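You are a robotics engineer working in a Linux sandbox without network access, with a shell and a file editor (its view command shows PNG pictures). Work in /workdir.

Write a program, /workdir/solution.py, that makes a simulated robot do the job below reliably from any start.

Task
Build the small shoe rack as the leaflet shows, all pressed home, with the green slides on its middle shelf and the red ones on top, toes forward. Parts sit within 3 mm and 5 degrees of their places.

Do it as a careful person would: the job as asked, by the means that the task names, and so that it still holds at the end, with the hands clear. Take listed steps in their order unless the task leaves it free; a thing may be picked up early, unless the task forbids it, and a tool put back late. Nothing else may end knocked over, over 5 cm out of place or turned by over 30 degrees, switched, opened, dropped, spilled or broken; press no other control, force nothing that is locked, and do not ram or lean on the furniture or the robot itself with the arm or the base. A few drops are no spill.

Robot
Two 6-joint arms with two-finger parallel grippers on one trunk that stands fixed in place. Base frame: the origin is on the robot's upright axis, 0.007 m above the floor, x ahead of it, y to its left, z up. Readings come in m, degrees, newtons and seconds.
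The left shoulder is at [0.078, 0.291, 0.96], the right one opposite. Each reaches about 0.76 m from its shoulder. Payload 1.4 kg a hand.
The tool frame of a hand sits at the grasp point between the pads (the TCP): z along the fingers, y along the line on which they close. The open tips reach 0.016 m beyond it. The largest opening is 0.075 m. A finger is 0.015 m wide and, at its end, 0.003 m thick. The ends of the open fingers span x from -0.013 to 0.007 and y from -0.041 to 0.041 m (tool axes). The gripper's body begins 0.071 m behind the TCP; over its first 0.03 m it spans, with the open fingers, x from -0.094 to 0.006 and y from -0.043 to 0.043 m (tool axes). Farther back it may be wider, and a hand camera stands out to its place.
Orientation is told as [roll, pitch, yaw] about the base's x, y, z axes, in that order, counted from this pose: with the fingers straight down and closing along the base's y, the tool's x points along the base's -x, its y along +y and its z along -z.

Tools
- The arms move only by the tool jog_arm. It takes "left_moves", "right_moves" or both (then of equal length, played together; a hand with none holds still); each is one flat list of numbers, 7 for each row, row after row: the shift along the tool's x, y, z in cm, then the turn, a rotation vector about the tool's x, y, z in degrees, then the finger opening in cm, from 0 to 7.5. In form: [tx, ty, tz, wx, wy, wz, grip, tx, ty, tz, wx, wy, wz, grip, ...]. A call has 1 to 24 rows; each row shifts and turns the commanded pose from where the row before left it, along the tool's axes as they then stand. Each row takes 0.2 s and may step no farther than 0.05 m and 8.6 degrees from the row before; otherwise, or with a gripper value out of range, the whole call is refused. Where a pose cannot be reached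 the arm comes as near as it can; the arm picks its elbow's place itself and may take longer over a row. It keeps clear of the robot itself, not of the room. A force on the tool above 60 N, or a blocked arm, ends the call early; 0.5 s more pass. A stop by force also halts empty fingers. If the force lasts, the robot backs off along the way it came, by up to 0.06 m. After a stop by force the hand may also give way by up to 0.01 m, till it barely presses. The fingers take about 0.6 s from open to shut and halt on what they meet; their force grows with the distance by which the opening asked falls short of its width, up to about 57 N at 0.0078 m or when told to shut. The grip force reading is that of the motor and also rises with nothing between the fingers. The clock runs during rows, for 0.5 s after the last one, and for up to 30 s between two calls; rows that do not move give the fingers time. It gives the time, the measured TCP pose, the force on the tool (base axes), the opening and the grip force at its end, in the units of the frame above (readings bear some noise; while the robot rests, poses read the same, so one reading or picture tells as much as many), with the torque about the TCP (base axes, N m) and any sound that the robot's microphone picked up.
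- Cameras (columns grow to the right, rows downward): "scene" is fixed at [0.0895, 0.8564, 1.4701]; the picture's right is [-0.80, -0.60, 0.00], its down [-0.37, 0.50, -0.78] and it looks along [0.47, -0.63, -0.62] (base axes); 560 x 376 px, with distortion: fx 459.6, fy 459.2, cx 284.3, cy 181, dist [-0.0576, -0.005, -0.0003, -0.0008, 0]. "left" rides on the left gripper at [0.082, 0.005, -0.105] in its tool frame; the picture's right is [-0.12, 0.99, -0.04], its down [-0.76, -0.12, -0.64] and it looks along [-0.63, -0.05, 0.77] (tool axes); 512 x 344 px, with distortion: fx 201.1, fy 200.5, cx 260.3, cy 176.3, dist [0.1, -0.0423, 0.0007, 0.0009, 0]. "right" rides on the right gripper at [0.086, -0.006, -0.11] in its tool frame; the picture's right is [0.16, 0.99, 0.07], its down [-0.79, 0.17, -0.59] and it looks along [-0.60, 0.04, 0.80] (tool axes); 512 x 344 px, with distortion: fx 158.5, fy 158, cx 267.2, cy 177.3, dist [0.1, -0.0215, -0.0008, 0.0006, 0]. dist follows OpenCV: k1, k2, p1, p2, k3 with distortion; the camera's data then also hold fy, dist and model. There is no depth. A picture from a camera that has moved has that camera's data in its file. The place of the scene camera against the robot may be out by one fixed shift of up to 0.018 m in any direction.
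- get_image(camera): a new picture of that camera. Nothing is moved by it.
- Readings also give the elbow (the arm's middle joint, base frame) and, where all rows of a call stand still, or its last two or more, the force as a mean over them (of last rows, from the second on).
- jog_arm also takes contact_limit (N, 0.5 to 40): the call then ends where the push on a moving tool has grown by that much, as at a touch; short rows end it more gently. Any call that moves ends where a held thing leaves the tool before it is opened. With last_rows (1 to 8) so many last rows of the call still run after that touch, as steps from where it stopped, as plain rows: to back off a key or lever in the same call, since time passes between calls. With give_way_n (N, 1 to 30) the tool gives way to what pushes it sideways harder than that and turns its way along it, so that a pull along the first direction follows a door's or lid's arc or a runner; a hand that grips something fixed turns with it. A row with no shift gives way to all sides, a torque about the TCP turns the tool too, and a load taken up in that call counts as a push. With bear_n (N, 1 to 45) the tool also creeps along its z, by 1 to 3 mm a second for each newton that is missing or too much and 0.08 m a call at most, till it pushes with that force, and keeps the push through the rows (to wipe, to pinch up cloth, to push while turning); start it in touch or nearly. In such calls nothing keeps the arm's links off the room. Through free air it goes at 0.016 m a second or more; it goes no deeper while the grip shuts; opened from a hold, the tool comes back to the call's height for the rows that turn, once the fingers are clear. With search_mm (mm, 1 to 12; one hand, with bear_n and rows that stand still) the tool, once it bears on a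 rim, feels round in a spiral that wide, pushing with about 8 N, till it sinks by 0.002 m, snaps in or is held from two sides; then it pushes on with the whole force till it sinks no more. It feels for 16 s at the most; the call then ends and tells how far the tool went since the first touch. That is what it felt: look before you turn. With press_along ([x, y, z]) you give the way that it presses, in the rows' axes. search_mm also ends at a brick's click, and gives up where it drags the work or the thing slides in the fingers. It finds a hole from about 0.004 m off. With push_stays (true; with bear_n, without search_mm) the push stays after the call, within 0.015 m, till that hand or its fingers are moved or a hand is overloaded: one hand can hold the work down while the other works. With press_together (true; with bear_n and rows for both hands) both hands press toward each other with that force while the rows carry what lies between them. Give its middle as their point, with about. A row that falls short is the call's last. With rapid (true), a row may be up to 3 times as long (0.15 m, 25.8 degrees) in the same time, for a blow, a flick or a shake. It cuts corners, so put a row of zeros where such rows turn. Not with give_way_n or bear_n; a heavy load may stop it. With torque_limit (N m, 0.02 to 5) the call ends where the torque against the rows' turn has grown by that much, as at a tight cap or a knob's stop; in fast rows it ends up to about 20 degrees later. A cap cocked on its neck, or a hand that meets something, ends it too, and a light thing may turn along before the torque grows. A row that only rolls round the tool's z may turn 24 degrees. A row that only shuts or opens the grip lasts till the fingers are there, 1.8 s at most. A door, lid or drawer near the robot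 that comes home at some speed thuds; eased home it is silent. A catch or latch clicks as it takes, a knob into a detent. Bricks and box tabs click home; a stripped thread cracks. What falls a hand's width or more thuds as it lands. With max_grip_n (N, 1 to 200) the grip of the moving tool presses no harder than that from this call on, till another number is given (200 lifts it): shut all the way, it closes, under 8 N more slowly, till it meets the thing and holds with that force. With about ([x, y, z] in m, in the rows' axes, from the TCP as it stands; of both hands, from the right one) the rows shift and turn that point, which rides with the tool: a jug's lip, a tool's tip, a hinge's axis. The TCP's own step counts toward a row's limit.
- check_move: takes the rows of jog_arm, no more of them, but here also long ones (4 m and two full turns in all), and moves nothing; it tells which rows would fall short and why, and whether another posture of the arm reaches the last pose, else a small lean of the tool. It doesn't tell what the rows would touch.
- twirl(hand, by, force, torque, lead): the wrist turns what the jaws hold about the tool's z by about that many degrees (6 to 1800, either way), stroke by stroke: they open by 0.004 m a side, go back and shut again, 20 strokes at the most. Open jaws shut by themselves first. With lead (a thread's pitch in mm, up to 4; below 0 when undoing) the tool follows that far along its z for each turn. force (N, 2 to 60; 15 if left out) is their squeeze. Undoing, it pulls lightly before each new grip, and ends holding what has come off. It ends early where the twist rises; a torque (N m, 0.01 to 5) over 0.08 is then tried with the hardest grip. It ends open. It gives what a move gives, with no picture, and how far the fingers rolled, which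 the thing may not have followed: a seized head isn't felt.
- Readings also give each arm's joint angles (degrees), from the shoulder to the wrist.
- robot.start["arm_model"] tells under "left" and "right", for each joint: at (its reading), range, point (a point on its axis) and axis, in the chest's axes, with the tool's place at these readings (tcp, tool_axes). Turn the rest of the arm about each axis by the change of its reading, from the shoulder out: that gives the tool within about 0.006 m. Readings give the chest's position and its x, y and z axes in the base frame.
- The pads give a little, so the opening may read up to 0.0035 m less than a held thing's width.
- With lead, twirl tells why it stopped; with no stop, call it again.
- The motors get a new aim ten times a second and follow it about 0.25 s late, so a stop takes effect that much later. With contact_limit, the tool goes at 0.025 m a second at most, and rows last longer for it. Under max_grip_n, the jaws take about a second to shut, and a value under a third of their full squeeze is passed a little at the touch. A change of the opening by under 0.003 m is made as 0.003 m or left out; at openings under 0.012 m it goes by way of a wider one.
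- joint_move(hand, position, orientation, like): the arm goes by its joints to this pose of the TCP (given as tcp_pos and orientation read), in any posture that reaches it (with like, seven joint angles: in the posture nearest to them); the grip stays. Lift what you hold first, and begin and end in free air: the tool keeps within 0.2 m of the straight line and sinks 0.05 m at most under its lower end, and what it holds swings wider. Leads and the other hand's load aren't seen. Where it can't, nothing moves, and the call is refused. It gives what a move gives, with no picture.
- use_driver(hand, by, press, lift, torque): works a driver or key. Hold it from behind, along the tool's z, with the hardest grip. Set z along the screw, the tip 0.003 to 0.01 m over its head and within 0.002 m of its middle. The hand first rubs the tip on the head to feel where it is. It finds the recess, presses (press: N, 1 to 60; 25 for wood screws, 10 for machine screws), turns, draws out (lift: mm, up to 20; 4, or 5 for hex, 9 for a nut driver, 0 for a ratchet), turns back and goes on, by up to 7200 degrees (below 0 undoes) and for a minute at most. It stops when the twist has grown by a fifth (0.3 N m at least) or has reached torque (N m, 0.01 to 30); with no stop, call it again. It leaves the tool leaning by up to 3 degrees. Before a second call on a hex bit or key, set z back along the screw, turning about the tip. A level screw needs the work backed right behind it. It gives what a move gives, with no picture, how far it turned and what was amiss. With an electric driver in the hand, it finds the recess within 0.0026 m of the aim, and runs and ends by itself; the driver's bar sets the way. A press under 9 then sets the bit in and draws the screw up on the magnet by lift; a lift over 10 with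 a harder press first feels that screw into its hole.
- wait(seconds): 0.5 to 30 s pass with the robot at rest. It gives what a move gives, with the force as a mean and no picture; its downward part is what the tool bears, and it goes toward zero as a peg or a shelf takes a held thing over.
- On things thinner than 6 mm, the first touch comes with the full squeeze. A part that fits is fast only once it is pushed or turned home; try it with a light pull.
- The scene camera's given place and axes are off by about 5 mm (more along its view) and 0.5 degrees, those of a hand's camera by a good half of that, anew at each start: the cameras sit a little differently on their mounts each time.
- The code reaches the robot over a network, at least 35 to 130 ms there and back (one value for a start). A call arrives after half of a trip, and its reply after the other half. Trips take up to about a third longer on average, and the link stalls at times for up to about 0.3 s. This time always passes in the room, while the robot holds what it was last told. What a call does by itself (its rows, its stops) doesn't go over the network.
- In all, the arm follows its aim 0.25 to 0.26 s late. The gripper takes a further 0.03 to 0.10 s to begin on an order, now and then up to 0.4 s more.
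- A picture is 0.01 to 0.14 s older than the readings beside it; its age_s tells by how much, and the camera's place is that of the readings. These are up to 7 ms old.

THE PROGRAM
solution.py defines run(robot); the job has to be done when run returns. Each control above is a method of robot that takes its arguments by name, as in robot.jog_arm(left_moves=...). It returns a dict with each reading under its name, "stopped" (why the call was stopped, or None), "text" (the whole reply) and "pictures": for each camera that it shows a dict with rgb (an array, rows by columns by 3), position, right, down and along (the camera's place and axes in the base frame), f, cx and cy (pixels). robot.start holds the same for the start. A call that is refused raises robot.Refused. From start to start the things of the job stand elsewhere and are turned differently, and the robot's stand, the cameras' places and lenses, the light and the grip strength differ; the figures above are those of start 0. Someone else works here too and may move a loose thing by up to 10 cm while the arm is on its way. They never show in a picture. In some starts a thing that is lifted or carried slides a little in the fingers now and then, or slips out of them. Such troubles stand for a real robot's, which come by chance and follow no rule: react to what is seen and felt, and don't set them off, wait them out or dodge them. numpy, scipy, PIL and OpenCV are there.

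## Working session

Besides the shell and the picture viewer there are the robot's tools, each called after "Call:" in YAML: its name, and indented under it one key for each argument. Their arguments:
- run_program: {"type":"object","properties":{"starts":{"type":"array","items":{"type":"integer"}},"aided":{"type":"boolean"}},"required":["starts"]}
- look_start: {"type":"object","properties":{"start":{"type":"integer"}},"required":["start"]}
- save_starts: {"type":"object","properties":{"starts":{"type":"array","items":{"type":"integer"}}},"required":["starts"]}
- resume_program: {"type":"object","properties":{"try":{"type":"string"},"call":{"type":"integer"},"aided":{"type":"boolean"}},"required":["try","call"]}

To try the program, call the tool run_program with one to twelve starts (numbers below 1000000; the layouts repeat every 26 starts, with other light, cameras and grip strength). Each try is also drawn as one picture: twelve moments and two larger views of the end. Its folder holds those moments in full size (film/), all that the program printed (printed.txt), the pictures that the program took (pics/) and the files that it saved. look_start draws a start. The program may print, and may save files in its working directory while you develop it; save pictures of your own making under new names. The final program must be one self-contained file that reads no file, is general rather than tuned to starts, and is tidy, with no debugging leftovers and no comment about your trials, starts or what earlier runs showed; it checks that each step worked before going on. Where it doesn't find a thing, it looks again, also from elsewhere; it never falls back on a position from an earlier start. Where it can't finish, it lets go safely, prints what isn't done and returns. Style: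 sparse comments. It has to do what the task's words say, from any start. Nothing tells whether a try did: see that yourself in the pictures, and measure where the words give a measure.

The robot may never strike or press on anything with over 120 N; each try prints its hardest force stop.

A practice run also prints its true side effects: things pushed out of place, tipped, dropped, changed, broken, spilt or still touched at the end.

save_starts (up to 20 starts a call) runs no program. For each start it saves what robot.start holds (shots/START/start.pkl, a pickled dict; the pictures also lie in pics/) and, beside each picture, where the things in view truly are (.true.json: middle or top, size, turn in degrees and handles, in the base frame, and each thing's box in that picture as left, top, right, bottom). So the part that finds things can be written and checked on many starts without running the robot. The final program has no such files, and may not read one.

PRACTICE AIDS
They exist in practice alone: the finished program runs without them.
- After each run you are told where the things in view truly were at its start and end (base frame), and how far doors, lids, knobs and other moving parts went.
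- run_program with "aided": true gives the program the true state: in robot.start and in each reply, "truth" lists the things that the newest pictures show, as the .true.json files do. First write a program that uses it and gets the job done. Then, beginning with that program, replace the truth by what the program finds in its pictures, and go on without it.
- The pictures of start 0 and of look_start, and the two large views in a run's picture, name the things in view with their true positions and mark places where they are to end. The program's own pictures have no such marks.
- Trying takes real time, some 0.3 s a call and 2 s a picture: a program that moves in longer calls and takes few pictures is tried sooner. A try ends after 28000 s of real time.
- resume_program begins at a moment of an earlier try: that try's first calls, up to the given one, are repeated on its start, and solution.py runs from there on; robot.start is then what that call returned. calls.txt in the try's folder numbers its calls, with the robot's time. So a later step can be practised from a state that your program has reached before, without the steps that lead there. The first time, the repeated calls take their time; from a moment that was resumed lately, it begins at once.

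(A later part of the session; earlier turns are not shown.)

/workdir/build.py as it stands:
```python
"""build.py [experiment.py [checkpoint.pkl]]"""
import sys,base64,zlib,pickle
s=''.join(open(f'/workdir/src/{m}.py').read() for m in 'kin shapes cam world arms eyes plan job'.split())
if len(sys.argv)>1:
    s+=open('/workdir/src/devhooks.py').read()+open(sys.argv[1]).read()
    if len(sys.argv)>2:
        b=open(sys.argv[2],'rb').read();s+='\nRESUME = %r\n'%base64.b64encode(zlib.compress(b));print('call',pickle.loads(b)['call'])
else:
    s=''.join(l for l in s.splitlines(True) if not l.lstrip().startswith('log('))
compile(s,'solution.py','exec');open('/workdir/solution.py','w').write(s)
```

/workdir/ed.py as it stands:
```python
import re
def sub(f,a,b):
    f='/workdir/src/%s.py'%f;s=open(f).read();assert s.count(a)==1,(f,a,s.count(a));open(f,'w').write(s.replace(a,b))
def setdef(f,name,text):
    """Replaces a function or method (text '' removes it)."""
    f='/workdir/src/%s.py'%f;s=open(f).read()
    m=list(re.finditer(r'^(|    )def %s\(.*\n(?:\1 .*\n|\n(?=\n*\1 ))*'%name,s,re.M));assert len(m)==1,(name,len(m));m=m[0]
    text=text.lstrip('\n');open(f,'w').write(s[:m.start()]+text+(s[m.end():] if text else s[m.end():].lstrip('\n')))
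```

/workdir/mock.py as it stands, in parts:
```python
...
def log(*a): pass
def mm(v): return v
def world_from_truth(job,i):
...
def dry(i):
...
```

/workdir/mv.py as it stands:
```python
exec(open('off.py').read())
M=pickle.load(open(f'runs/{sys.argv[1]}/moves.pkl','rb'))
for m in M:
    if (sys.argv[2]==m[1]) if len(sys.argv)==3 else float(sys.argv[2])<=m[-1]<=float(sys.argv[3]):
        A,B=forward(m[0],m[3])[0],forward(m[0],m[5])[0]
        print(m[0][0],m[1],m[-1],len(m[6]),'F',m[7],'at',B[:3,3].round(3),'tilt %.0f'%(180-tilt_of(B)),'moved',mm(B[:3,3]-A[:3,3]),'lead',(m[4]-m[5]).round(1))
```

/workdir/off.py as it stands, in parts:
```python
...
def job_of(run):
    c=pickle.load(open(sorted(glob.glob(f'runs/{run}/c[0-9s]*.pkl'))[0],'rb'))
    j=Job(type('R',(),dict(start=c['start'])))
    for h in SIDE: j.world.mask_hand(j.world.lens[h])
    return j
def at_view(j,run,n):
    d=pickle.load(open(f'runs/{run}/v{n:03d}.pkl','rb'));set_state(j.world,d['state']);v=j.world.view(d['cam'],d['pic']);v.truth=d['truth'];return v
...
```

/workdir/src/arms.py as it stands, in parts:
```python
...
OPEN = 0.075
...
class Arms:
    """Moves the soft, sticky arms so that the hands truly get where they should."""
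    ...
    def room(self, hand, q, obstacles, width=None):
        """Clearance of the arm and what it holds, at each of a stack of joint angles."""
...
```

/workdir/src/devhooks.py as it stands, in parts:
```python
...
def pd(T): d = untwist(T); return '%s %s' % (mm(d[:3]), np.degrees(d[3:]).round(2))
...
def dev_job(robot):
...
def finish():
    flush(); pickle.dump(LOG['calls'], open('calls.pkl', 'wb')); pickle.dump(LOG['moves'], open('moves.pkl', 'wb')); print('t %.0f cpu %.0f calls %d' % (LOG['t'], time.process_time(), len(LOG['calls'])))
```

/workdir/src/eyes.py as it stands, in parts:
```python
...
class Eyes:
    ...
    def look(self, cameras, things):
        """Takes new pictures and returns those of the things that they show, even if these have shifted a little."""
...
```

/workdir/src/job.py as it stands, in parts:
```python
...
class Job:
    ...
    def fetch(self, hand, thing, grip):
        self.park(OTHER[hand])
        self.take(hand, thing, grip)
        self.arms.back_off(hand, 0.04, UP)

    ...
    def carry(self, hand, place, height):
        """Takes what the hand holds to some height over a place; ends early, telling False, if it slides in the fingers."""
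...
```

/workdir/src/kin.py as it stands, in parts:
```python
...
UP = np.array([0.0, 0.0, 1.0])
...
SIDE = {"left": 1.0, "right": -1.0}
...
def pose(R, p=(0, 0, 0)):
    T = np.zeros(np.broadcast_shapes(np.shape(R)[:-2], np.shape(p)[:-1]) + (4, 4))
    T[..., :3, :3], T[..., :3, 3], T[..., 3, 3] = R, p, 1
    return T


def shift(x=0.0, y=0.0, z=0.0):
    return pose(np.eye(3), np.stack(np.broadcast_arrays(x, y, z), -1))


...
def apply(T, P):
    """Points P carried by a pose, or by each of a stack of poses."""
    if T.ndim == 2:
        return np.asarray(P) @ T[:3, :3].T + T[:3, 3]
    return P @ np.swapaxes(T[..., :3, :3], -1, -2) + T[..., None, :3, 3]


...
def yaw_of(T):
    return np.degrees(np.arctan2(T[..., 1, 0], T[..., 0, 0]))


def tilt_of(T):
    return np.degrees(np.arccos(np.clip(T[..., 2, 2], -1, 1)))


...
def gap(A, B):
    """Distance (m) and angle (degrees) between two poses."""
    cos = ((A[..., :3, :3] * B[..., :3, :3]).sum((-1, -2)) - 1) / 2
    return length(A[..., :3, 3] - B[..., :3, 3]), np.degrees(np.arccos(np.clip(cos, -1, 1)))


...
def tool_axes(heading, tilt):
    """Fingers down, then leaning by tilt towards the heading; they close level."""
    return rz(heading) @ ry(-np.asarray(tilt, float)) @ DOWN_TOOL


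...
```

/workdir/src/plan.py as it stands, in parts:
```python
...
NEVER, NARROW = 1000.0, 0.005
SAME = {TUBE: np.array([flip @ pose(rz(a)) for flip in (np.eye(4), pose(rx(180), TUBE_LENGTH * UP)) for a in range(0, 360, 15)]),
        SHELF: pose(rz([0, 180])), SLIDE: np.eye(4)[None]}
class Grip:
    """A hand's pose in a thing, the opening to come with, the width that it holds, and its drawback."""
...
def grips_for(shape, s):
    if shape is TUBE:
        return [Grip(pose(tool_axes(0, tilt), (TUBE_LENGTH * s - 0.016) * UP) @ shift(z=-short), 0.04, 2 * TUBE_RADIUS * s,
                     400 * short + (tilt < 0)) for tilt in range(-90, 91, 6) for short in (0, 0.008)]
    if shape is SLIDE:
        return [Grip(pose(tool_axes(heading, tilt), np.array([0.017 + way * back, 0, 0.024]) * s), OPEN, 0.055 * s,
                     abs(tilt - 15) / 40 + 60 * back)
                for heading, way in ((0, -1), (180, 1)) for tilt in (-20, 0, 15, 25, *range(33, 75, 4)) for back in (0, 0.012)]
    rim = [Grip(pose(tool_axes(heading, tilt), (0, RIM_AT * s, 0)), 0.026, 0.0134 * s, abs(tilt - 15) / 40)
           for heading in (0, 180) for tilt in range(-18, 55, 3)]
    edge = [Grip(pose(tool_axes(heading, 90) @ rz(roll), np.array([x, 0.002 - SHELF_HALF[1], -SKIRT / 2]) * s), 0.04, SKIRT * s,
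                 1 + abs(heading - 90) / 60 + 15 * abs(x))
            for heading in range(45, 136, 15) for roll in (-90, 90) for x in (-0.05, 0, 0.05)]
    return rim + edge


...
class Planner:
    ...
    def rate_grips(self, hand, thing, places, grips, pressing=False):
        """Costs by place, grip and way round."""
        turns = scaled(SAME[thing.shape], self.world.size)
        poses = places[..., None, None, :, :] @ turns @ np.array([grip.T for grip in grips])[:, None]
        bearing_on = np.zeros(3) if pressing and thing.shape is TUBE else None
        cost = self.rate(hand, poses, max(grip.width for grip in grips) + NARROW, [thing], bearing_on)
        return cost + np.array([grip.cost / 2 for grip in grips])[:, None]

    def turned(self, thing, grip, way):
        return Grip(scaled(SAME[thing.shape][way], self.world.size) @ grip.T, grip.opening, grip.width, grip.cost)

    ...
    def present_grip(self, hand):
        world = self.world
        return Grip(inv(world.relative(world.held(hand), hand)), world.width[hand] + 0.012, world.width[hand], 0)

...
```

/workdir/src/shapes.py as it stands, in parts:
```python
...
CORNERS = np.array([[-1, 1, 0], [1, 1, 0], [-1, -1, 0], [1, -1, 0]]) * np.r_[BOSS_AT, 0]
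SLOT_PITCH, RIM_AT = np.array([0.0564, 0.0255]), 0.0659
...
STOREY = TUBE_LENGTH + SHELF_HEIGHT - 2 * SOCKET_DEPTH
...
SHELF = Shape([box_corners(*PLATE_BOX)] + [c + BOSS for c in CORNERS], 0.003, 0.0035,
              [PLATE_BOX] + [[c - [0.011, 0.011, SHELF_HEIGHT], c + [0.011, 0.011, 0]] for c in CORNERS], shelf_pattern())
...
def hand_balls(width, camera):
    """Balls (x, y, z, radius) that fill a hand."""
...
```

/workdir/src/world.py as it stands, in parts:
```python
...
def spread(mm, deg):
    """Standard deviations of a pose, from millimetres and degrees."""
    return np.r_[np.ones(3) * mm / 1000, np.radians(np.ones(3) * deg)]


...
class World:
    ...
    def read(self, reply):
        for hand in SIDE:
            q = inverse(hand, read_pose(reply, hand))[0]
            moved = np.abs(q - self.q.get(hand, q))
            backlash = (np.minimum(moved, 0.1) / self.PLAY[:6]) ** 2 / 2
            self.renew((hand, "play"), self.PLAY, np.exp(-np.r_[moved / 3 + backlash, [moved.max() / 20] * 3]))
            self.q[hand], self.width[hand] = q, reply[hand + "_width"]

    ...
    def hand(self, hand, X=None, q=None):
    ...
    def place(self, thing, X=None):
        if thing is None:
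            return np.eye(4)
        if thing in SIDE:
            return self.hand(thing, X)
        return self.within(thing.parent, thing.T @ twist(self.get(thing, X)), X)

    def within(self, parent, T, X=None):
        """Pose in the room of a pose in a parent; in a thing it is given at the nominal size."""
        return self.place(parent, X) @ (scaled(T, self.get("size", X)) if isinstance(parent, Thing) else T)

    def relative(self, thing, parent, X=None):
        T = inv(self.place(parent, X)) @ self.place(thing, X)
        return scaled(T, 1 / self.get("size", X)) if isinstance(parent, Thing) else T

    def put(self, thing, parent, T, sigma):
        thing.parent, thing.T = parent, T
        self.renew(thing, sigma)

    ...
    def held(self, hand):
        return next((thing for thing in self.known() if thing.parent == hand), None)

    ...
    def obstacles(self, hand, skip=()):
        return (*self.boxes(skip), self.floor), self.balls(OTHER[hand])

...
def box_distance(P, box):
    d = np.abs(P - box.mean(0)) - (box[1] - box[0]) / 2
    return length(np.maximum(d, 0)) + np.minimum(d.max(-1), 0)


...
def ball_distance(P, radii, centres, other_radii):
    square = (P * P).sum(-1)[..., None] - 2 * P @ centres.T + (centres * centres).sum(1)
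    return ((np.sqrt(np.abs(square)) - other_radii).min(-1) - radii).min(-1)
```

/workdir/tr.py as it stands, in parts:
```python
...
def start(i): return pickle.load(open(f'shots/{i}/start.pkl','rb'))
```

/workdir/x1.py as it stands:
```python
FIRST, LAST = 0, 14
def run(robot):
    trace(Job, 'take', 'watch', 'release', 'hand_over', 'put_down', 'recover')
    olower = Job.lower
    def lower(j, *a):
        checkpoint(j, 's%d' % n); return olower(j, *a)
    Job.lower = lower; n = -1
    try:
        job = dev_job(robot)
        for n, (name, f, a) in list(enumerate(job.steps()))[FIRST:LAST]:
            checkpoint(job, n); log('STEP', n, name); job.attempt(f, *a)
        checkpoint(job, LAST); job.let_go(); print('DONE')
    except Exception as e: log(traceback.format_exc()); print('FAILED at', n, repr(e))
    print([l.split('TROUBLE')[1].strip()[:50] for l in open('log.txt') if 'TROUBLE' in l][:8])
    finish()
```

```bash
cd /workdir && sed -i 's/^def mm(v): return v/def mm(v): return v\npd=mm/' mock.py && cat > mockall.sh <<'E'
cd /workdir; python mock.py 0 2 4 6 8 10 12 14 16 18 20 22 24 > /tmp/m0 2>/tmp/e0 & python mock.py 1 3 5 7 9 11 13 15 17 19 21 23 25 > /tmp/m1 2>/tmp/e1; wait; sort -n /tmp/m0 /tmp/m1; tail -n 4 /tmp/e0 /tmp/e1
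E
python mock.py 0 2>&1 | tail -5; python build.py x1.py; nohup bash mockall.sh > /tmp/mall 2>&1 &
```

```text
0 r41 l29 r17 l11 r14 l90 | l36 | l0 l25 | r77 (33N) l41 (33N) r29 l24 l14 r90 (28N) | r14 l56 | r32 l44 | 474s sim 55s cpu
```

Call:
run_program:
  starts: [0,16,11]
  aided: true

```text
start 0: the program ran to its end; ended at 311 s after 240 calls; force stops 0; side effects: kr middle is still touched; picture: runs/023_start0/film.png
truly, at the start (base frame, m): small blue shelf middle [0.548, 0.076, 0.759], turned -88.0 degrees; small green slide middle [0.398, 0.409, 0.769], turned 28.0 degrees; small green slide middle [0.543, 0.46, 0.769], turned -178.0 degrees; small red slide middle [0.446, -0.338, 0.769], turned 9.0 degrees; small red slide middle [0.615, -0.324, 0.769], turned 12.0 degrees; small cream shelf middle [0.532, -0.166, 0.759], turned 0.0 degrees; small pink shelf middle [0.466, 0.303, 0.759], turned -165.0 degrees; short tube middle [0.405, -0.053, 0.811], turned 18.0 degrees; short tube middle [0.359, -0.055, 0.811], turned 171.0 degrees; short tube middle [0.402, 0.014, 0.811], turned 82.0 degrees; short tube middle [0.356, 0.012, 0.811], turned -16.0 degrees; short tube middle [0.399, 0.081, 0.811], turned -179.0 degrees; short tube middle [0.353, 0.079, 0.811], turned 3.0 degrees; short tube middle [0.396, 0.148, 0.811], turned -175.0 degrees; short tube middle [0.35, 0.146, 0.811], turned -59.0 degrees; tube block middle [0.378, 0.047, 0.757], turned 93.0 degrees
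truly, at the end (base frame, m): small blue shelf middle [0.547, 0.075, 0.759], turned -88.0 degrees; small green slide middle [0.398, 0.409, 0.769], turned 28.0 degrees; small green slide middle [0.543, 0.46, 0.769], turned -178.0 degrees; small red slide middle [0.446, -0.338, 0.769], turned 9.0 degrees; small red slide middle [0.615, -0.324, 0.769], turned 12.0 degrees; small cream shelf middle [0.529, -0.167, 0.796], turned 0.0 degrees; small pink shelf middle [0.466, 0.303, 0.759], turned -165.0 degrees; short tube middle [0.405, -0.053, 0.811], turned 18.0 degrees; short tube middle [0.359, -0.055, 0.811], turned 171.0 degrees; short tube middle [0.402, 0.014, 0.811], turned 82.0 degrees; short tube middle [0.356, 0.012, 0.811], turned -16.0 degrees; short tube middle [0.483, 0.205, 0.823], turned -90.0 degrees; short tube middle [0.491, -0.059, 0.823], turned -12.0 degrees; short tube middle [0.604, 0.209, 0.823], turned -115.0 degrees; short tube middle [0.611, -0.056, 0.823], turned -11.0 degrees; rack board middle [0.494, 0.061, 0.739], turned -84.0 degrees
FAILED at 4 Trouble("the hands can't meet")
["the hands can't meet", "the hands can't meet", "the hands can't meet", "the hands can't meet", "the hands can't meet", "the hands can't meet", "the hands can't meet"]
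t 311 cpu 39 calls 240

start 16: the program ran to its end; ended at 502 s after 380 calls; force stops 0; side effects: kr green1 is still touched; picture: runs/023_start16/film.png
truly, at the start (base frame, m): small blue shelf middle [0.502, -0.034, 0.773], turned -99.0 degrees; small green slide middle [0.371, 0.358, 0.783], turned -164.0 degrees; small green slide middle [0.377, -0.418, 0.783], turned -160.0 degrees; small red slide middle [0.514, 0.371, 0.783], turned -170.0 degrees; small red slide middle [0.513, -0.41, 0.783], turned -175.0 degrees; small cream shelf middle [0.454, 0.208, 0.773], turned 177.0 degrees; small pink shelf middle [0.442, -0.291, 0.773], turned -177.0 degrees; short tube middle [0.338, -0.153, 0.824], turned 118.0 degrees; short tube middle [0.293, -0.147, 0.824], turned 150.0 degrees; short tube middle [0.347, -0.088, 0.824], turned 60.0 degrees; short tube middle [0.303, -0.082, 0.824], turned 57.0 degrees; short tube middle [0.356, -0.023, 0.824], turned 167.0 degrees; short tube middle [0.312, -0.016, 0.824], turned -151.0 degrees; short tube middle [0.366, 0.042, 0.824], turned -37.0 degrees; short tube middle [0.321, 0.049, 0.824], turned 80.0 degrees; tube block middle [0.33, -0.052, 0.771], turned 82.0 degrees
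truly, at the end (base frame, m): small blue shelf middle [0.502, -0.035, 0.773], turned -99.0 degrees; small green slide middle [0.371, 0.358, 0.783], turned -164.0 degrees; small green slide middle [0.382, -0.417, 0.783], turned -159.0 degrees; small red slide middle [0.514, 0.371, 0.783], turned -170.0 degrees; small red slide middle [0.513, -0.41, 0.783], turned -175.0 degrees; small cream shelf middle [0.502, -0.035, 0.896], turned -99.0 degrees; small pink shelf middle [0.442, -0.291, 0.773], turned -177.0 degrees; short tube middle [0.54, -0.172, 0.836], turned 57.0 degrees; short tube middle [0.581, 0.084, 0.836], turned -135.0 degrees; short tube middle [0.424, -0.153, 0.836], turned 90.0 degrees; short tube middle [0.303, -0.082, 0.824], turned 57.0 degrees; short tube middle [0.357, -0.023, 0.824], turned 167.0 degrees; short tube middle [0.312, -0.017, 0.824], turned -151.0 degrees; short tube middle [0.464, 0.102, 0.836], turned -23.0 degrees; short tube middle [0.322, 0.049, 0.824], turned 80.0 degrees; tube block middle [0.33, -0.052, 0.771], turned 82.0 degrees
FAILED at 5 Trouble('the fingers missed the green slide')
['the fingers missed the green slide', 'the fingers missed the green slide', 'the fingers missed the green slide', 'the fingers missed the green slide', 'the fingers missed the green slide', 'the fingers missed the green slide', 'the fingers missed the green slide']
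t 502 cpu 61 calls 380

start 11: the program ran to its end; ended at 447 s after 352 calls; force stops 0; side effects: kr green0 is still touched; picture: runs/023_start11/film.png
truly, at the start (base frame, m): small blue shelf middle [0.473, 0.004, 0.766], turned -92.0 degrees; small green slide middle [0.37, 0.43, 0.776], turned -173.0 degrees; small green slide middle [0.514, 0.412, 0.776], turned 6.0 degrees; small red slide middle [0.286, -0.363, 0.776], turned -8.0 degrees; small red slide middle [0.52, -0.381, 0.776], turned 3.0 degrees; small cream shelf middle [0.429, 0.285, 0.766], turned 175.0 degrees; small pink shelf middle [0.378, -0.234, 0.766], turned 180.0 degrees; short tube middle [0.298, -0.066, 0.82], turned -98.0 degrees; short tube middle [0.252, -0.054, 0.82], turned 123.0 degrees; short tube middle [0.315, 0.001, 0.82], turned 134.0 degrees; short tube middle [0.269, 0.013, 0.82], turned -48.0 degrees; short tube middle [0.332, 0.068, 0.82], turned 84.0 degrees; short tube middle [0.286, 0.08, 0.82], turned 126.0 degrees; short tube middle [0.349, 0.135, 0.82], turned -159.0 degrees; short tube middle [0.303, 0.147, 0.82], turned 28.0 degrees; tube block middle [0.301, 0.04, 0.764], turned 76.0 degrees
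truly, at the end (base frame, m): small blue shelf middle [0.473, 0.004, 0.766], turned -91.0 degrees; small green slide middle [0.335, 0.349, 0.776], turned -145.0 degrees; small green slide middle [0.514, 0.412, 0.776], turned 6.0 degrees; small red slide middle [0.286, -0.363, 0.776], turned -8.0 degrees; small red slide middle [0.52, -0.381, 0.776], turned 3.0 degrees; small cream shelf middle [0.473, 0.004, 0.895], turned 89.0 degrees; small pink shelf middle [0.378, -0.234, 0.766], turned 180.0 degrees; short tube middle [0.539, 0.139, 0.832], turned -70.0 degrees; short tube middle [0.532, -0.134, 0.832], turned 106.0 degrees; short tube middle [0.408, -0.131, 0.832], turned 12.0 degrees; short tube middle [0.27, 0.013, 0.82], turned -48.0 degrees; short tube middle [0.415, 0.142, 0.832], turned 66.0 degrees; short tube middle [0.287, 0.08, 0.82], turned 126.0 degrees; short tube middle [0.35, 0.135, 0.82], turned -159.0 degrees; short tube middle [0.304, 0.147, 0.82], turned 28.0 degrees; tube block middle [0.301, 0.041, 0.764], turned 76.0 degrees
FAILED at 5 Trouble('the fingers missed the green slide')
['the fingers missed the green slide', 'the fingers missed the green slide', 'the fingers missed the green slide', 'the fingers missed the green slide', 'the fingers missed the green slide', 'the fingers missed the green slide', "the green slide isn't seen where it should be"]
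t 447 cpu 51 calls 352
```

```bash
cat /tmp/mall
```

```text
0 r41 l29 r17 l11 r14 l90 | l36 | l0 l25 | r77 (33N) l41 (33N) r29 l24 l14 r90 (28N) | r14 l56 | r32 l44 | 474s sim 71s cpu
1 l53 (27N) r29 l23 r11 l17 r90 <no clear way for the arm> <no clear way for the arm> 139s sim 16s cpu
2 l47 (33N) r41 l17 r11 l14 <the hands can't meet> <the hands can't meet> 111s sim 8s cpu
3 l47 (30N) l29 l23 l11 l38 | r24 l24 | l24 l25 | r83 (23N) l41 (33N) l41 (35N) l29 r14 l89 (30N) | r14 l48 | l14 l45 | 488s sim 72s cpu
4 l47 (30N) r47 (30N) l17 r17 r14 l90 (31N) | r24 r45 | l0 l41 | l77 (31N) r71 (26N) l35 r41 l17 r89 (29N) | r14 <no place to put the red slide down> <no place to put the red slide down> 415s sim 30s cpu
5 l41 (33N) r23 l17 r11 l14 <the hands can't meet> <the hands can't meet> 109s sim 5s cpu
6 l23 r23 l11 r11 l14 | r24 l24 | l14 l15 | r17 l23 r29 l41 r14 <the hands can't meet> <the hands can't meet> 324s sim 19s cpu
7 r41 l29 r11 l11 l41 | r14 r33 | l24 r32 | r71 (34N) l47 (33N) r29 l29 r14 l89 (28N) | l14 r48 | <no hand can take the red slide> <no hand can take the red slide> 434s sim 48s cpu
8 l35 r11 l11 r11 r41 | l32 | r14 l24 | l54 (30N) r29 l29 r29 l14 r89 (29N) | l48 | r0 l44 | 432s sim 42s cpu
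9 l29 r23 l11 r11 r41 | r24 | r-20 l24 | l48 (32N) r29 l23 r29 l14 r89 (30N) | l0 r56 | l32 l41 | 461s sim 61s cpu
10 r35 l29 r11 l11 l41 | l32 | r14 l24 | r53 (32N) l29 r29 l23 r14 l89 <no clear way for the arm> (33N) | r14 l48 | l14 l41 | 451s sim 37s cpu
11 l17 r17 l11 r11 l23 | l36 | l14 l25 | l35 r35 l23 r23 r14 l90 <no clear way for the arm> <no clear way for the arm> 326s sim 29s cpu
12 r29 l29 r11 l11 l14 <the hands can't meet> <the hands can't meet> 106s sim 4s cpu
13 l41 (35N) r35 l11 r11 l14 <the hands can't meet> <the hands can't meet> 110s sim 5s cpu
14 r41 (33N) r29 r17 r11 r0 | l14 r24 | r36 r33 | l83 (26N) r53 (30N) r41 r35 l14 r89 (31N) | r44 | l14 r48 | 468s sim 33s cpu
15 l29 l41 (34N) l11 l17 r14 l89 | l24 | r14 l24 | l41 (34N) r71 (28N) l23 l35 l14 r89 (34N) | r24 l45 | l24 l37 | 475s sim 47s cpu
16 l29 r17 l11 r11 l-12 | r24 | l32 | l47 (29N) r35 l29 r23 r41 (30N) | r48 | l48 | 373s sim 23s cpu
17 l17 l23 l11 l11 l-3 | l14 | r0 l14 | l29 l41 l17 l23 r14 l89 | r24 l45 | l14 l37 | 448s sim 54s cpu
18 l29 r29 l11 r11 l-6 | r14 l32 | l14 l25 | l41 (33N) r47 (34N) l23 r29 r14 l89 (30N) | l48 | r14 l44 | 443s sim 50s cpu
19 r41 (33N) r17 l17 r11 r-17 | r15 | r14 r25 | r71 (30N) r29 l35 r29 r14 <the hands can't meet> <the hands can't meet> 338s sim 17s cpu
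20 r41 r53 (27N) r11 r23 r14 l90 | r32 | l14 r36 | r59 (27N) r71 (25N) r29 r41 (33N) l14 r89 (30N) | l24 r44 | <no hand can take the red slide> <no hand can take the red slide> 443s sim 30s cpu
21 l29 l17 r11 l11 l23 | l25 | r24 l14 | r53 (28N) l23 r29 l17 r14 l89 <no clear way for the arm> <no clear way for the arm> 333s sim 23s cpu
22 l29 l17 l11 l12 l32 | l24 | r0 l24 | l41 (33N) l23 l29 l23 r14 l89 <no clear way for the arm> <no clear way for the arm> 340s sim 21s cpu
23 l35 r35 l11 r11 l14 r90 <no clear way for the arm> <no clear way for the arm> 141s sim 10s cpu
24 l35 r41 l11 r11 l-3 | r14 l24 | l14 l15 | r29 l24 r41 (33N) l35 r14 l90 (33N) | r14 l44 | l14 l41 | 468s sim 47s cpu
25 l29 r29 l11 l11 r38 | l24 | l32 l25 | l47 (28N) r47 (33N) l29 l29 l14 <the hands can't meet> r89 (30N) | r14 l44 | r14 l44 | 463s sim 74s cpu
==> /tmp/e0 <==

==> /tmp/e1 <==
```

```bash
cd /workdir && for r in 023_start16 023_start11; do echo == $r; grep -v ' view' runs/$r/log.txt | sed -n '/STEP 4/,$p' | cut -c1-170 | head -42; done; sed -n '/STEP 5/,$p' runs/023_start16/log.txt | head -9 | cut -c1-200; python mv.py 023_start16 press | tail -4;  python mv.py 023_start11 press | tail -4
```

```text
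== 023_start16
[  245 #179] STEP 4 the cream shelf
[  248 #180] > take left cream shelf0 tilt 12
[  257 #189] grip miss [ 0.3 -0.2 -0.9] [0.1  0.26 0.41]
[  258 #190] width 0.0118 0.012601613319655173
[  265 #194] slip [-0.2 -0.3 -0.2] [ 0.03 -0.03 -0.19]
[  268 #197] slip [-0.2 -0.3 -0.2] [-0.03 -0.05 -0.17]
[  270 #200] slip [-0.3 -0.3 -0.1] [-0.07 -0.05 -0.12]
[  270 #200] CHECKPOINT s4
[  270 #200] > watch right  
[  278 #208] seen [-0.3  1.5  2.2] [0.3 1.4 2.3] [-0.4  1.2  3.2] [0.2 1.1 3.3] [ 2.6 -1.6 -1. ]
[  282 #211] seen [ 0.2 -0.6  3.6] [-0.1 -0.5  3.7] [ 0.2 -0.5  3.8] [-0.  -0.4  3.9] [ 3.7 -2.6 -1.4]
[  282 #211] sink
[  284 #214] seen [-0.4 -0.2 -5.6] [-0.9 -0.1 -6. ] [-0.4  0.  -5. ] [-0.9  0.1 -5.4] [ 2.9 -2.9 -0.2]
[  286 #215] > release left
[  289 #217] push right 24.0 [0.003 0.    0.016]
[  303 #226] push miss [ 0.4 -0.5  1.1] [ 0.05 -0.01 -0.13]
[  310 #230] ROBOT None ['heard: snap']
[  314 #233] CHECKPOINT 5
[  314 #233] STEP 5 a green slide
[  314 #233] > take right green slide5 tilt 33
[  324 #242] grip miss [-0.4  0.3  0.2] [ 0.02  0.05 -0.04]
[  325 #243] width 0.0407 0.0516982253724354
[  325 #243] TROUBLE the fingers missed the green slide
[  325 #243] > recover
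[  327 #244] > release right
[  340 #252] > take right green slide5 tilt 25
[  348 #261] grip miss [-3.   1.6  1.2] [-0.14  0.11  0.1 ]
[  352 #263] width 0.041 0.05170391123023088
[  352 #263] TROUBLE the fingers missed the green slide
[  352 #263] > recover
[  353 #264] > release right
[  366 #272] > take right green slide5 tilt 25
[  373 #281] grip miss [-0.4  2.2  0.1] [-0.05  0.05 -0.18]
[  377 #283] width 0.041 0.051706408915486356
[  377 #283] TROUBLE the fingers missed the green slide
[  377 #283] > recover
[  378 #284] > release right
[  392 #292] > take right green slide5 tilt 25
[  399 #301] grip miss [ 0.6  2.4 -2.2] [-0.02 -0.01  0.12]
[  403 #303] width 0.0407 0.05170742788906149
[  403 #303] TROUBLE the fingers missed the green slide
[  403 #303] > recover
== 023_start11
[  209 #163] STEP 4 the cream shelf
[  212 #164] > take left cream shelf2 tilt 33
[  222 #173] grip miss [-1.1 -0.5 -0.1] [ 0.12 -0.01  0.06]
[  224 #174] width 0.0122 0.013209224826858905
[  231 #178] slip [ 0.   0.3 -0.3] [ 0.06 -0.03 -0.05]
[  234 #181] slip [ 0.1  0.3 -0.2] [ 0.06 -0.04 -0.03]
[  237 #184] slip [0.  0.3 0.1] [ 0.03 -0.07 -0.02]
[  237 #184] CHECKPOINT s4
[  237 #184] > watch right  
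[  244 #192] seen [ 0.1 -0.7  6.2] [-0.2 -0.7  6.1] [ 0.1 -0.6  5.8] [-0.2 -0.6  5.7] [0.2 1.  0.1]
[  244 #192] sink
[  247 #195] seen [ 0.4 -0.4 -4.1] [ 0.3 -0.4 -4.2] [ 0.4 -0.4 -4.7] [ 0.3 -0.4 -4.8] [0.2 0.5 0. ]
[  249 #196] > release left
[  252 #198] push right 24.0 [0.003 0.    0.016]
[  268 #207] push miss [ 0.1  0.3 -0.1] [-0.1  -0.05 -0.26]
[  272 #209] ROBOT None ['heard: snap']
[  275 #212] CHECKPOINT 5
[  275 #212] STEP 5 a green slide
[  279 #213] > take left green slide4 tilt 41
[  287 #222] grip miss [-1.6  1.3  3.4] [-0.01  0.5  -0.28]
[  291 #224] width 0.0434 0.05418763828724263
[  291 #224] TROUBLE the fingers missed the green slide
[  291 #224] > recover
[  291 #224] > release left
[  304 #233] > take left green slide4 tilt 41
[  311 #242] grip miss [-1.3  0.3  3.4] [-0.41  0.35 -0.2 ]
[  315 #244] width 0.0434 0.05418748665041464
[  315 #244] TROUBLE the fingers missed the green slide
[  315 #244] > recover
[  315 #244] > release left
[  328 #253] > take left green slide4 tilt 41
[  335 #262] grip miss [-0.9  2.4  0.8] [ 0.    0.02 -0.08]
[  339 #264] width 0.043 0.05419958999040358
[  339 #264] TROUBLE the fingers missed the green slide
[  339 #264] > recover
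[  339 #264] > release left
[  352 #273] > take left green slide4 tilt 41
[  360 #282] grip miss [-1.  -0.9  1. ] [0.01 0.   0.34]
[  362 #283] width 0.0424 0.05420328022108324
[  362 #283] TROUBLE the fingers missed the green slide
[  362 #283] > recover
[  362 #283] > release left
[  314 #233] STEP 5 a green slide
[  314 #233] > take right green slide5 tilt 33
[  318 #236]   view 113 right bl1(231,0.81,1.3) cr0(50,0.65,1.5) pi2(393,0.93,1.2) gr5(81,0.81,0.9)
[  318 #236]   view 114 scene bl1(141,0.85,0.3) cr0(182,0.90,1.9) pi2(81,0.99,0.3) gr5(44,0.92,0.5)
[  321 #239]   view 115 right bl1(126,0.72,0.7) cr0(49,0.65,1.2) pi2(291,0.90,1.1) !gr5(47,0.54,0.4) gr5(73,0.82,1.5)
[  321 #239]   view 116 scene bl1(145,0.87,0.5) cr0(184,0.91,1.1) pi2(80,0.99,0.2)
[  324 #242]   view 117 right cr0(60,0.67,0.9) pi2(137,0.77,0.7) gr5(54,0.68,1.8)
[  324 #242]   view 118 scene bl1(143,0.87,0.5) cr0(184,0.92,0.9) pi2(80,0.98,0.2)
[  324 #242] grip miss [-0.4  0.3  0.2] [ 0.02  0.05 -0.04]
r press 307.5 2 F [-1.  -0.2 20. ] at [ 0.487 -0.039  0.922] tilt 23 moved [-2.4 -0.5 -3.1] lead [ 0.1  2.4 -0.6  5.5 -0.2  0.3]
r press 308.9 2 F [ 0.8  0.4 26.3] at [ 0.485 -0.04   0.915] tilt 21 moved [-1.5 -1.5 -6.4] lead [ 0.2  2.   0.8  6.9 -0.2  0.4]
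r press 310.4 2 F [-1.3 -1.  31. ] at [ 0.484 -0.04   0.912] tilt 21 moved [-1.4  0.3 -3.4] lead [ 0.   2.3  1.3  8.2 -0.2  0.5]
r press 312.2 4 F [-3.2 -2.9 -0.8] at [ 0.491 -0.036  0.929] tilt 24 moved [ 6.9  4.  17.5] lead [ 0.1 -0.1  0.4  0.1 -0.2  0.1]
r press 205.8 1 F [-0.9  2.4 -1.2] at [ 0.41  -0.127  0.879] tilt 13 moved [ 1.  -0.4  3.3] lead [ 0.1  0.1 -0.1  0.1 -0.2  0. ]
r press 270.5 2 F [0.3 0.9 9.8] at [0.455 0.006 0.931] tilt 26 moved [-1.1  0.2 -2.8] lead [-0.   0.5  0.9  1.6 -0.1  0.3]
r press 271.9 2 F [ 0.3  0.  20.3] at [0.453 0.006 0.927] tilt 26 moved [-2.  -0.3 -3.8] lead [ 0.1  1.7  0.3  4.1 -1.   0.6]
r press 273.3 2 F [1.3 1.8 1.4] at [0.455 0.006 0.933] tilt 27 moved [ 1.7 -0.   5.5] lead [ 0.1 -0.  -0.2 -0.1 -0.5 -0. ]
```

```bash
cd /workdir && cat > t1.py <<'E'
exec(open('mock.py').read().split("if __name__")[0])
oroute=Arms.route
def route(a,hand,goal):
    try: return oroute(a,hand,goal)
    except Trouble:
        w=a.world;th=w.held(hand);ob=w.obstacles(hand,[th]);fr,bx=ob[0][:2]
        for q in np.linspace(w.q[hand],goal,7):
            T=w.hand(hand,q=q)@w.relative(th,hand);C,r=w.balls(hand,q);P=np.vstack([C,apply(T,th.shape.points*w.size)]);r=np.r_[r,np.zeros(len(P)-len(r))]
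            d=np.array([box_distance(apply(T_,P),b)-r for T_,b in zip(fr,bx)]);k,i=np.unravel_index(d.argmin(),d.shape)
            print(hand,q.round(0),T[:3,3].round(2),'yaw %.0f tilt %.0f'%(yaw_of(T),tilt_of(T)),'%.3f %.3f'%(a.room(hand,q,ob),d.min()),'box',k,'ball',i)
        raise SystemExit
Arms.route=route
for i in (1,23):
    try: dry(i)
    except SystemExit: print()
E
python t1.py; cat > t2.py <<'E'
exec(open('off.py').read())
j=job_of('023_start0');w=j.world;n=max(int(f[-7:-4]) for f in glob.glob('runs/023_start0/v*.pkl'));at_view(j,'023_start0',n)
p=j.planner;giver,taker='right','left';thing=w.held(giver);held=p.present_grip(giver);goal=w.within(w.shelves[0],shift(z=STOREY))
grips=p.grips(thing,taker);there=p.rate_grips(taker,thing,goal,grips).min(1)
balls={h:hand_balls(OPEN,w.mount[h][:3,3]) for h in SIDE}
poses=SAME[SHELF]@np.array([g.T for g in grips])[:,None]
apart=ball_distance(apply(poses,balls[taker][:,:3]),balls[taker][:,3],apply(held.T,balls[giver][:,:3]),balls[giver][:,3])
print(held.T)
for g,t,a in zip(grips,there,apart):
    if t<NEVER: print('%.0f'%(180-tilt_of(g.T)),g.T[:3,3].round(2),g.T[:3,2].round(1),'%.1f'%t,a.round(3),end=' ; ')
E
python t2.py
```

```text
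[[-0.9664  0.0004  0.257   0.    ]
 [-0.0004  1.     -0.0032 -0.0635]
 [-0.257  -0.0032 -0.9664 -0.0003]
 [ 0.      0.      0.      1.    ]]
18 [0.   0.06 0.  ] [-0.3  0.  -1. ] 2.8 [ 0.008 -0.035] ; 15 [0.   0.06 0.  ] [-0.3  0.  -1. ] 2.8 [ 0.006 -0.037] ; 12 [0.   0.06 0.  ] [-0.2  0.  -1. ] 2.9 [ 0.005 -0.043] ; 9 [0.   0.06 0.  ] [-0.2  0.  -1. ] 3.0 [ 0.003 -0.043] ; 6 [0.   0.06 0.  ] [-0.1  0.  -1. ] 3.1 [ 0.001 -0.037] ; 3 [0.   0.06 0.  ] [-0.1  0.  -1. ] 3.6 [-0.    -0.035] ; 15 [0.   0.06 0.  ] [-0.3  0.  -1. ] 3.4 [-0.004 -0.072] ; 18 [0.   0.06 0.  ] [-0.3  0.  -1. ] 2.4 [-0.002 -0.066] ; 21 [0.   0.06 0.  ] [-0.4  0.  -0.9] 2.1 [-0.    -0.059] ; 24 [0.   0.06 0.  ] [-0.4  0.  -0.9] 1.9 [ 0.001 -0.053] ; 27 [0.   0.06 0.  ] [-0.5  0.  -0.9] 1.8 [ 0.003 -0.047] ; 30 [0.   0.06 0.  ] [-0.5  0.  -0.9] 1.8 [ 0.005 -0.041] ; 33 [0.   0.06 0.  ] [-0.5  0.  -0.8] 1.8 [ 0.006 -0.047] ; 36 [0.   0.06 0.  ] [-0.6  0.  -0.8] 1.8 [ 0.008 -0.052] ; 39 [0.   0.06 0.  ] [-0.6  0.  -0.8] 1.8 [ 0.009 -0.048] ; Traceback (most recent call last):
  File "/workdir/t1.py", line 4, in route
    try: return oroute(a,hand,goal)
                ~~~~~~^^^^^^^^^^^^^
  File "src/arms.py", line 181, in route
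    raise Trouble("no clear way for the arm")
Trouble: no clear way for the arm

During handling of the above exception, another exception occurred:

Traceback (most recent call last):
  File "/workdir/t1.py", line 14, in <module>
    try: dry(i)
         ~~~^^^
  File "<string>", line 51, in dry
  File "src/job.py", line 195, in set_shelf
    self.fit([shelf], below, self.world.facing(below) @ shift(z=STOREY), CORNERS - SHELF_HEIGHT * UP, MIDDLE_RIB)
    ~~~~~~~~^^^^^^^^^^^^^^^^^^^^^^^^^^^^^^^^^^^^^^^^^^^^^^^^^^^^^^^^^^^^^^^^^^^^^^^^^^^^^^^^^^^^^^^^^^^^^^^^^^^^^
  File "src/job.py", line 184, in fit
    self.push(thing, top)
    ~~~~~~~~~^^^^^^^^^^^^
  File "src/job.py", line 156, in push
    self.park(OTHER[hand])
    ~~~~~~~~~^^^^^^^^^^^^^
  File "src/job.py", line 18, in park
    self.arms.travel(hand, PARKED[hand])
    ~~~~~~~~~~~~~~~~^^^^^^^^^^^^^^^^^^^^
  File "src/arms.py", line 185, in travel
    corners = np.array(self.route(hand, self.joints(hand, goal)))
                       ~~~~~~~~~~^^^^^^^^^^^^^^^^^^^^^^^^^^^^^^^
  File "/workdir/t1.py", line 8, in route
    T=w.hand(hand,q=q)@w.relative(th,hand);C,r=w.balls(hand,q);P=np.vstack([C,apply(T,th.shape.points*w.size)]);r=np.r_[r,np.zeros(len(P)-len(r))]
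                                                                                      ^^^^^^^^
AttributeError: 'NoneType' object has no attribute 'shape'
```

```bash
cd /workdir && grep -h "slip\|STEP\|TROUBLE" runs/023_start0/log.txt | cut -c1-70 | head -24 | paste - - ; grep -A3 "CHECKPOINT s" runs/018_start4/log.txt runs/012_start4/log.txt | grep seen | cut -c1-110; grep "TROUBLE\|take" runs/023_start11/log.txt | tail -6; grep -c seen runs/023_*/log.txt; sed -n "/isn't seen/,\$p" runs/023_start11/log.txt | cut -c1-250 | head -12
```

```text
[   25 #15] STEP 0 a tube on the blue shelf	[   47 #30] slip [-0.2  0.  -0.2] [-0.34 -0.03  0.3 ]
[   50 #32] slip [-0.2 -0.  -0.4] [-0.37  0.05  0.33]	[   52 #34] slip [-0.3 -0.  -0.8] [-0.43 -0.05  0.38]
[   91 #66] STEP 1 a tube on the blue shelf	[  111 #81] slip [-0.6 -0.   0.2] [-0.1  -0.46  0.06]
[  113 #83] slip [-0.6 -0.   0. ] [ 0.01 -0.48  0.01]	[  138 #103] STEP 2 a tube on the blue shelf
[  157 #117] slip [ 0.2 -0.   0.1] [ 0.31  0.16 -0.1 ]	[  160 #119] slip [-0.  -0.1  0.1] [ 0.45  0.05 -0.14]
[  186 #140] STEP 3 a tube on the blue shelf	[  203 #154] slip [-0.7  0.  -0.4] [ 0.19 -0.4  -0.03]
[  205 #156] slip [-0.5  0.  -0.4] [ 0.04 -0.42  0.01]	[  233 #179] STEP 4 the cream shelf
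[  249 #191] TROUBLE the hands can't meet	[  258 #198] TROUBLE the hands can't meet
[  267 #205] TROUBLE the hands can't meet	[  275 #212] TROUBLE the hands can't meet
[  284 #219] TROUBLE the hands can't meet	[  293 #226] TROUBLE the hands can't meet
[  302 #233] TROUBLE the hands can't meet	    checkpoint(job, n); log('STEP', n, name); job.attempt(f, *a)
runs/018_start4/log.txt-[   34 #25] seen [ 2.3 -2.  30.2] [ 0.1 -0.6  0.1]
runs/018_start4/log.txt-[   95 #76] seen [-2.4 -0.6 27.7] [-5.2 -0.9 -0.2]
runs/018_start4/log.txt-[  148 #118] seen [ 1.7 -0.  29.6] [-4.6  0.6 -1.5]
runs/018_start4/log.txt-[  195 #160] seen [ 1.1 -2.6 26.8] [-2.6 -1.7 -1.2]
runs/018_start4/log.txt-[  253 #206] seen [ 36.2 -67.3 -50.5] [-44.7 -50.5  63.1] [ 32.5 -30.  -52.8] [-48.4 -
[  407 #321] TROUBLE the fingers missed the green slide
[  421 #330] > take left green slide4 tilt 41
[  424 #333] TROUBLE the green slide isn't seen where it should be
[  436 #341] > take left green slide4 tilt 41
    self.take(hand, thing, grip)
  File "solution.py", line 1558, in take
runs/023_start0/log.txt:17
runs/023_start11/log.txt:16
runs/023_start16/log.txt:19
[  424 #333] TROUBLE the green slide isn't seen where it should be
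[  424 #333] > recover
[  431 #340]   view 159 scene pi0(422,1.00,0.1) cr2(333,0.98,0.1) !gr4(0,0.00,0.0) S:gr4=128,0.96 gr5(124,0.96,0.4) re6(128,0.98,0.1) re7(123,0.94,0.3)
[  431 #340]   view 160 left cr2(498,0.98,0.9) bl1(364,0.99,0.8) pi0(196,0.99,0.4) BL3(74,1.00,0.1) gr4(76,0.99,0.9) gr5(116,0.97,0.7)
[  431 #340]   view 161 right cr2(536,0.96,0.6) pi0(392,1.00,0.3) bl1(331,0.97,0.8) BL3(44,1.00,0.2) re7(99,0.85,0.5)
[  436 #341] > take left green slide4 tilt 41
[  438 #344]   view 162 left gr4(76,0.84,1.6)
[  438 #344]   view 163 scene bl1(182,0.98,0.5) cr2(580,0.98,0.1) pi0(442,1.00,0.2) gr4(99,0.94,0.9)
[  440 #347]   view 164 left gr4(55,0.68,1.0)
[  440 #347]   view 165 scene bl1(197,0.98,0.3) cr2(584,0.99,0.1) pi0(442,1.00,0.1) gr4(73,0.87,0.6)
[  443 #350]   view 166 left !gr4(27,0.44,0.5)
[  443 #350]   view 167 scene bl1(206,0.99,0.3) cr2(586,0.99,0.1) pi0(442,1.00,0.1) gr4(66,0.97,0.5)
```

```bash
cd /workdir && python - <<'E'
from ed import *
sub('plan','''    return rim + edge
''','''    rib = [Grip(pose(tool_axes(heading, tilt), (SLOT_PITCH[0] / 2 * s, heading / 90 * (tilt - 21) * 0.00018, -0.009)) @ shift(-0.0015, 0, -0.016),
                0.03, 0.012 * s, 0.5 + abs(tilt - 21) / 40) for heading in (-90, 90) for tilt in range(0, 55, 3)]
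    return rim + edge + rib
''')
E
cat > t2.py <<'E'
exec(open('mock.py').read().split("if __name__")[0])
for i in range(26):
    job=Job(type('R',(),dict(start=start(i))));world_from_truth(job,i);w=job.world;p=job.planner;out=''
    for k in (0,1):
        for t,c in zip(sorted([t for t in w.tubes if not t.done],key=lambda t:gap(w.place(t),w.place(w.shelves[1]))[0]),CORNERS): w.put(t,w.shelves[k],shift(*c-.012*UP),spread(1,1));t.done=True
        th=w.shelves[k+1];goal=w.within(w.shelves[k],shift(z=STOREY));res={}
        for h in SIDE:
            G=p.grips(th,h);a=p.rate_grips(h,th,w.place(th),G).min(1);b=p.rate_grips(h,th,goal,G).min(1)
            for g,x,y in zip(G,a,b):
                kind={.026:'rim',.04:'H',.03:'rib'}[g.opening]
                if x+y<NEVER: res.setdefault(h[0]+kind,[]).append(round(180-tilt_of(g.T)))
                elif y<NEVER and a.min()>=NEVER: res.setdefault('('+h[0]+kind+')',[])
        out+='%-50s|'%' '.join(k+('%d-%d'%(min(v),max(v)) if v else '') for k,v in res.items())
        w.put(th,w.shelves[k],shift(z=STOREY),spread(1,1))
    print('%2d'%i,out)
E
python t2.py
cat > x2.py <<'E'
def run(robot):
    try:
        job = dev_job(robot); w = job.world; sh = w.shelves[1]; p = job.planner
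        G = [g for g in p.grips(sh, 'right') if g.opening == .03 and 180 - tilt_of(g.T) > 38]
        cost = p.rate_grips('right', sh, w.place(sh), G); g, way = np.unravel_index(cost.argmin(), cost.shape); log(cost.min())
        job.fetch('right', sh, p.turned(sh, G[g], way))
        job.eyes.look(['right', 'scene'], [sh]); log(pd(w.relative(sh, 'right') @ p.turned(sh, G[g], way).T))
        job.carry('right', shift(-0.05, -0.05, 0.15) @ w.place(sh), 0)
    except Exception: log(traceback.format_exc()); print(traceback.format_exc()[-300:]); job.eyes.look(['right', 'scene'], [sh])
    finish()
E
python build.py x2.py runs/018_start0/c4.pkl
```

```text
 0 (lrim) (lH) (lrib) rrib42-48                      |lrib42-48 (rH)                                    |
 1 lrib36-42 (rrim) (rH) (rrib)                      |(lH) (lrib)                                       |
 2 lrib42-51 (rrim) (rH) (rrib)                      |(lH)                                              |
 3 lrim0-39 lrib15-42 (rH)                           |(lH) (lrib)                                       |
 4 (lH) (lrib)                                       |(rH)                                              |
 5 lrib39-48 rrib42-42                               |(lH) (lrib)                                       |
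 6 lrim0-42 lrib9-45 (rrim) (rrib)                   |(lrim) (lH) (lrib) rrib42-42                      |
 7 lrim39-42                                         |(lH)                                              |
 8 (lrim) (lH) (lrib) rrim36-42 rrib21-48            |lrib39-39 (rrim) (rH) (rrib)                      |
 9 (lrim) (lH) (lrib) rrim42-42 rrib21-42            |(rrim) (rH) (rrib)                                |
10 lrim33-42 lrib9-45 (rrim) (rH) (rrib)             |(lrim) (lH) (lrib)                                |
11 lrim9-42 lrib18-45 (rrim) (rrib)                  |rrib42-54                                         |
12 (rrim) (rH) (rrib)                                |(lH)                                              |
13 lrib30-42 (rrim) (rH) (rrib)                      |(lH) (lrib)                                       |
14 (lH) rrim0-3 rrib18-42                            |(rH) (rrib)                                       |
15 (lrim) (lH) (lrib)                                |lrib33-54 (rH)                                    |
16 lrim12-15 lrib27-48 rrib42-48                     |(lH) (lrib) rrim39-42                             |
17 lrim0-42 lrib3-39 (rrim) (rrib)                   |                                                  |
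18 lrim0-12 lrib15-42 (rrim) (rH) (rrib)             |                                                  |
19 lrib42-42 rrim15-18 rrib42-42                     |(lH) rrib33-42                                    |
20 (lH) rrib27-39                                    |(rH) (rrib)                                       |
21 lrim12-42 lrib0-33 (rrim) (rrib)                  |(lrim) (lH) (lrib)                                |
22 lrim0-42 lrib3-42 (rrim) (rrib)                   |(lrim) (lH) (lrib)                                |
23 lrib24-42 (rrim) (rH) (rrib)                      |(lH) (lrib)                                       |
24 lrim0-18 lrib9-45 (rrim) (rH) (rrib)              |                                                  |
25 lrib36-45 rrim39-39                               |lrib36-36 (rH)                                    |
call 162
```

Call:
resume_program:
  try: "018_start0"
  call: 162
  aided: true

```text
start 0: the program ran to its end; ended at 216 s after 14 calls; force stops 0; side effects: kr middle is still touched; picture: runs/024_start0/film.png
truly, at the start (base frame, m): small blue shelf middle [0.548, 0.076, 0.759], turned -88.0 degrees; small green slide middle [0.398, 0.409, 0.769], turned 28.0 degrees; small green slide middle [0.543, 0.46, 0.769], turned -178.0 degrees; small red slide middle [0.446, -0.338, 0.769], turned 9.0 degrees; small red slide middle [0.615, -0.324, 0.769], turned 12.0 degrees; small cream shelf middle [0.532, -0.166, 0.759], turned 0.0 degrees; small pink shelf middle [0.466, 0.303, 0.759], turned -165.0 degrees; short tube middle [0.405, -0.053, 0.811], turned 18.0 degrees; short tube middle [0.359, -0.055, 0.811], turned 171.0 degrees; short tube middle [0.402, 0.014, 0.811], turned 82.0 degrees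; short tube middle [0.356, 0.012, 0.811], turned -16.0 degrees; short tube middle [0.399, 0.081, 0.811], turned -179.0 degrees; short tube middle [0.353, 0.079, 0.811], turned 3.0 degrees; short tube middle [0.396, 0.148, 0.811], turned -175.0 degrees; short tube middle [0.35, 0.146, 0.811], turned -59.0 degrees; tube block middle [0.378, 0.047, 0.757], turned 93.0 degrees
truly, at the end (base frame, m): small blue shelf middle [0.548, 0.075, 0.759], turned -88.0 degrees; small green slide middle [0.398, 0.409, 0.769], turned 28.0 degrees; small green slide middle [0.543, 0.46, 0.769], turned -178.0 degrees; small red slide middle [0.446, -0.338, 0.769], turned 9.0 degrees; small red slide middle [0.615, -0.324, 0.769], turned 12.0 degrees; small cream shelf middle [0.534, -0.163, 0.759], turned 0.0 degrees; small pink shelf middle [0.466, 0.303, 0.759], turned -165.0 degrees; short tube middle [0.613, -0.055, 0.823], turned 63.0 degrees; short tube middle [0.603, 0.209, 0.823], turned -145.0 degrees; short tube middle [0.492, -0.06, 0.823], turned 141.0 degrees; short tube middle [0.482, 0.205, 0.823], turned 96.0 degrees; short tube middle [0.4, 0.082, 0.811], turned -178.0 degrees; short tube middle [0.354, 0.079, 0.811], turned 3.0 degrees; short tube middle [0.396, 0.149, 0.811], turned -174.0 degrees; short tube middle [0.35, 0.146, 0.811], turned -59.0 degrees; rack board middle [0.494, 0.061, 0.739], turned -84.0 degrees
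^^^^^^^^^^^^^^^^^^^^^^^^^^^^^^^^^^^^^
  File "solution.py", line 1567, in fetch
    self.take(hand, thing, grip)
    ~~~~~~~~~^^^^^^^^^^^^^^^^^^^
  File "solution.py", line 1560, in take
    raise Trouble(f"the fingers missed the {thing.name}")
<run_path>.Trouble: the fingers missed the cream shelf

t 216 cpu 2 calls 176
```

```bash
cd /workdir && cat runs/024_start0/log.txt | cut -c1-200; python mv.py 024_start0 0 999
```

```text
[    0 #162] 2.0073632042189073
[  208 #166]   view 1 right bl1(149,0.93,0.9) cr2(526,0.91,0.8)
[  208 #166]   view 2 scene bl1(505,0.99,0.4) cr2(186,0.95,0.1) pi0(586,0.99,0.4)
[  210 #169]   view 3 right bl1(121,0.92,0.7) cr2(502,0.89,0.6)
[  210 #169]   view 4 scene bl1(508,0.99,0.2) cr2(173,0.95,0.1) pi0(589,0.99,0.2)
[  213 #172]   view 5 right cr2(336,0.80,1.6)
[  213 #172]   view 6 scene bl1(506,0.99,0.1) cr2(149,0.92,0.9) pi0(590,1.00,0.1)
[  213 #172] grip miss [-2.7  1.9 -1.3] [-0.48 -0.59  0.47]
[  216 #174] width 0.0062 0.011512846401254401
[  216 #174] Traceback (most recent call last):
  File "solution.py", line 1879, in run
    job.fetch('right', sh, p.turned(sh, G[g], way))
    ~~~~~~~~~^^^^^^^^^^^^^^^^^^^^^^^^^^^^^^^^^^^^^^
  File "solution.py", line 1567, in fetch
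    self.take(hand, thing, grip)
    ~~~~~~~~~^^^^^^^^^^^^^^^^^^^
  File "solution.py", line 1560, in take
    raise Trouble(f"the fingers missed the {thing.name}")
<run_path>.Trouble: the fingers missed the cream shelf

[  216 #176]   view 7 right cr2(327,0.79,1.0)
[  216 #176]   view 8 scene bl1(507,0.99,0.1) cr2(150,0.89,1.1) pi0(589,0.99,0.1)
l travel 204.8 10 F [0.9 0.9 1.8] at [0.217 0.432 1.052] tilt 28 moved [-265.6  225.   127.5] lead [ 0.2  0.5 -0.4  0.2 -0.5  0.7]
r travel 208.3 10 F [ 1.  -0.4  0.1] at [ 0.559 -0.172  0.827] tilt 37 moved [  54.2 -221.5  -40.7] lead [ 0.2  1.  -1.1 -0.2  0.7 -0.2]
r glide 210.2 2 F [-3.   0.3 -0.3] at [ 0.555 -0.169  0.81 ] tilt 37 moved [ -4.3   3.  -17.1] lead [ 0.2  1.4 -2.   0.4  0.8 -0.5]
r glide 212.8 6 F [-3.5 -1.2  6. ] at [ 0.556 -0.168  0.779] tilt 38 moved [  1.5   1.7 -31.6] lead [ 0.2  0.7  0.2 -1.4 -0.3 -0.2]
r glide 214.6 2 F [-5.9 -1.7  5.6] at [ 0.558 -0.167  0.779] tilt 38 moved [1.4 1.  0.3] lead [ 0.2  0.5  0.5 -1.5 -0.9 -0.4]
r grip 216.0 1 F [-2.6 -0.8  4.5] at [ 0.56  -0.166  0.779] tilt 38 moved [ 1.9  0.7 -0.1] lead [ 0.2  0.4  0.6 -1.1 -1.  -0.3]
```

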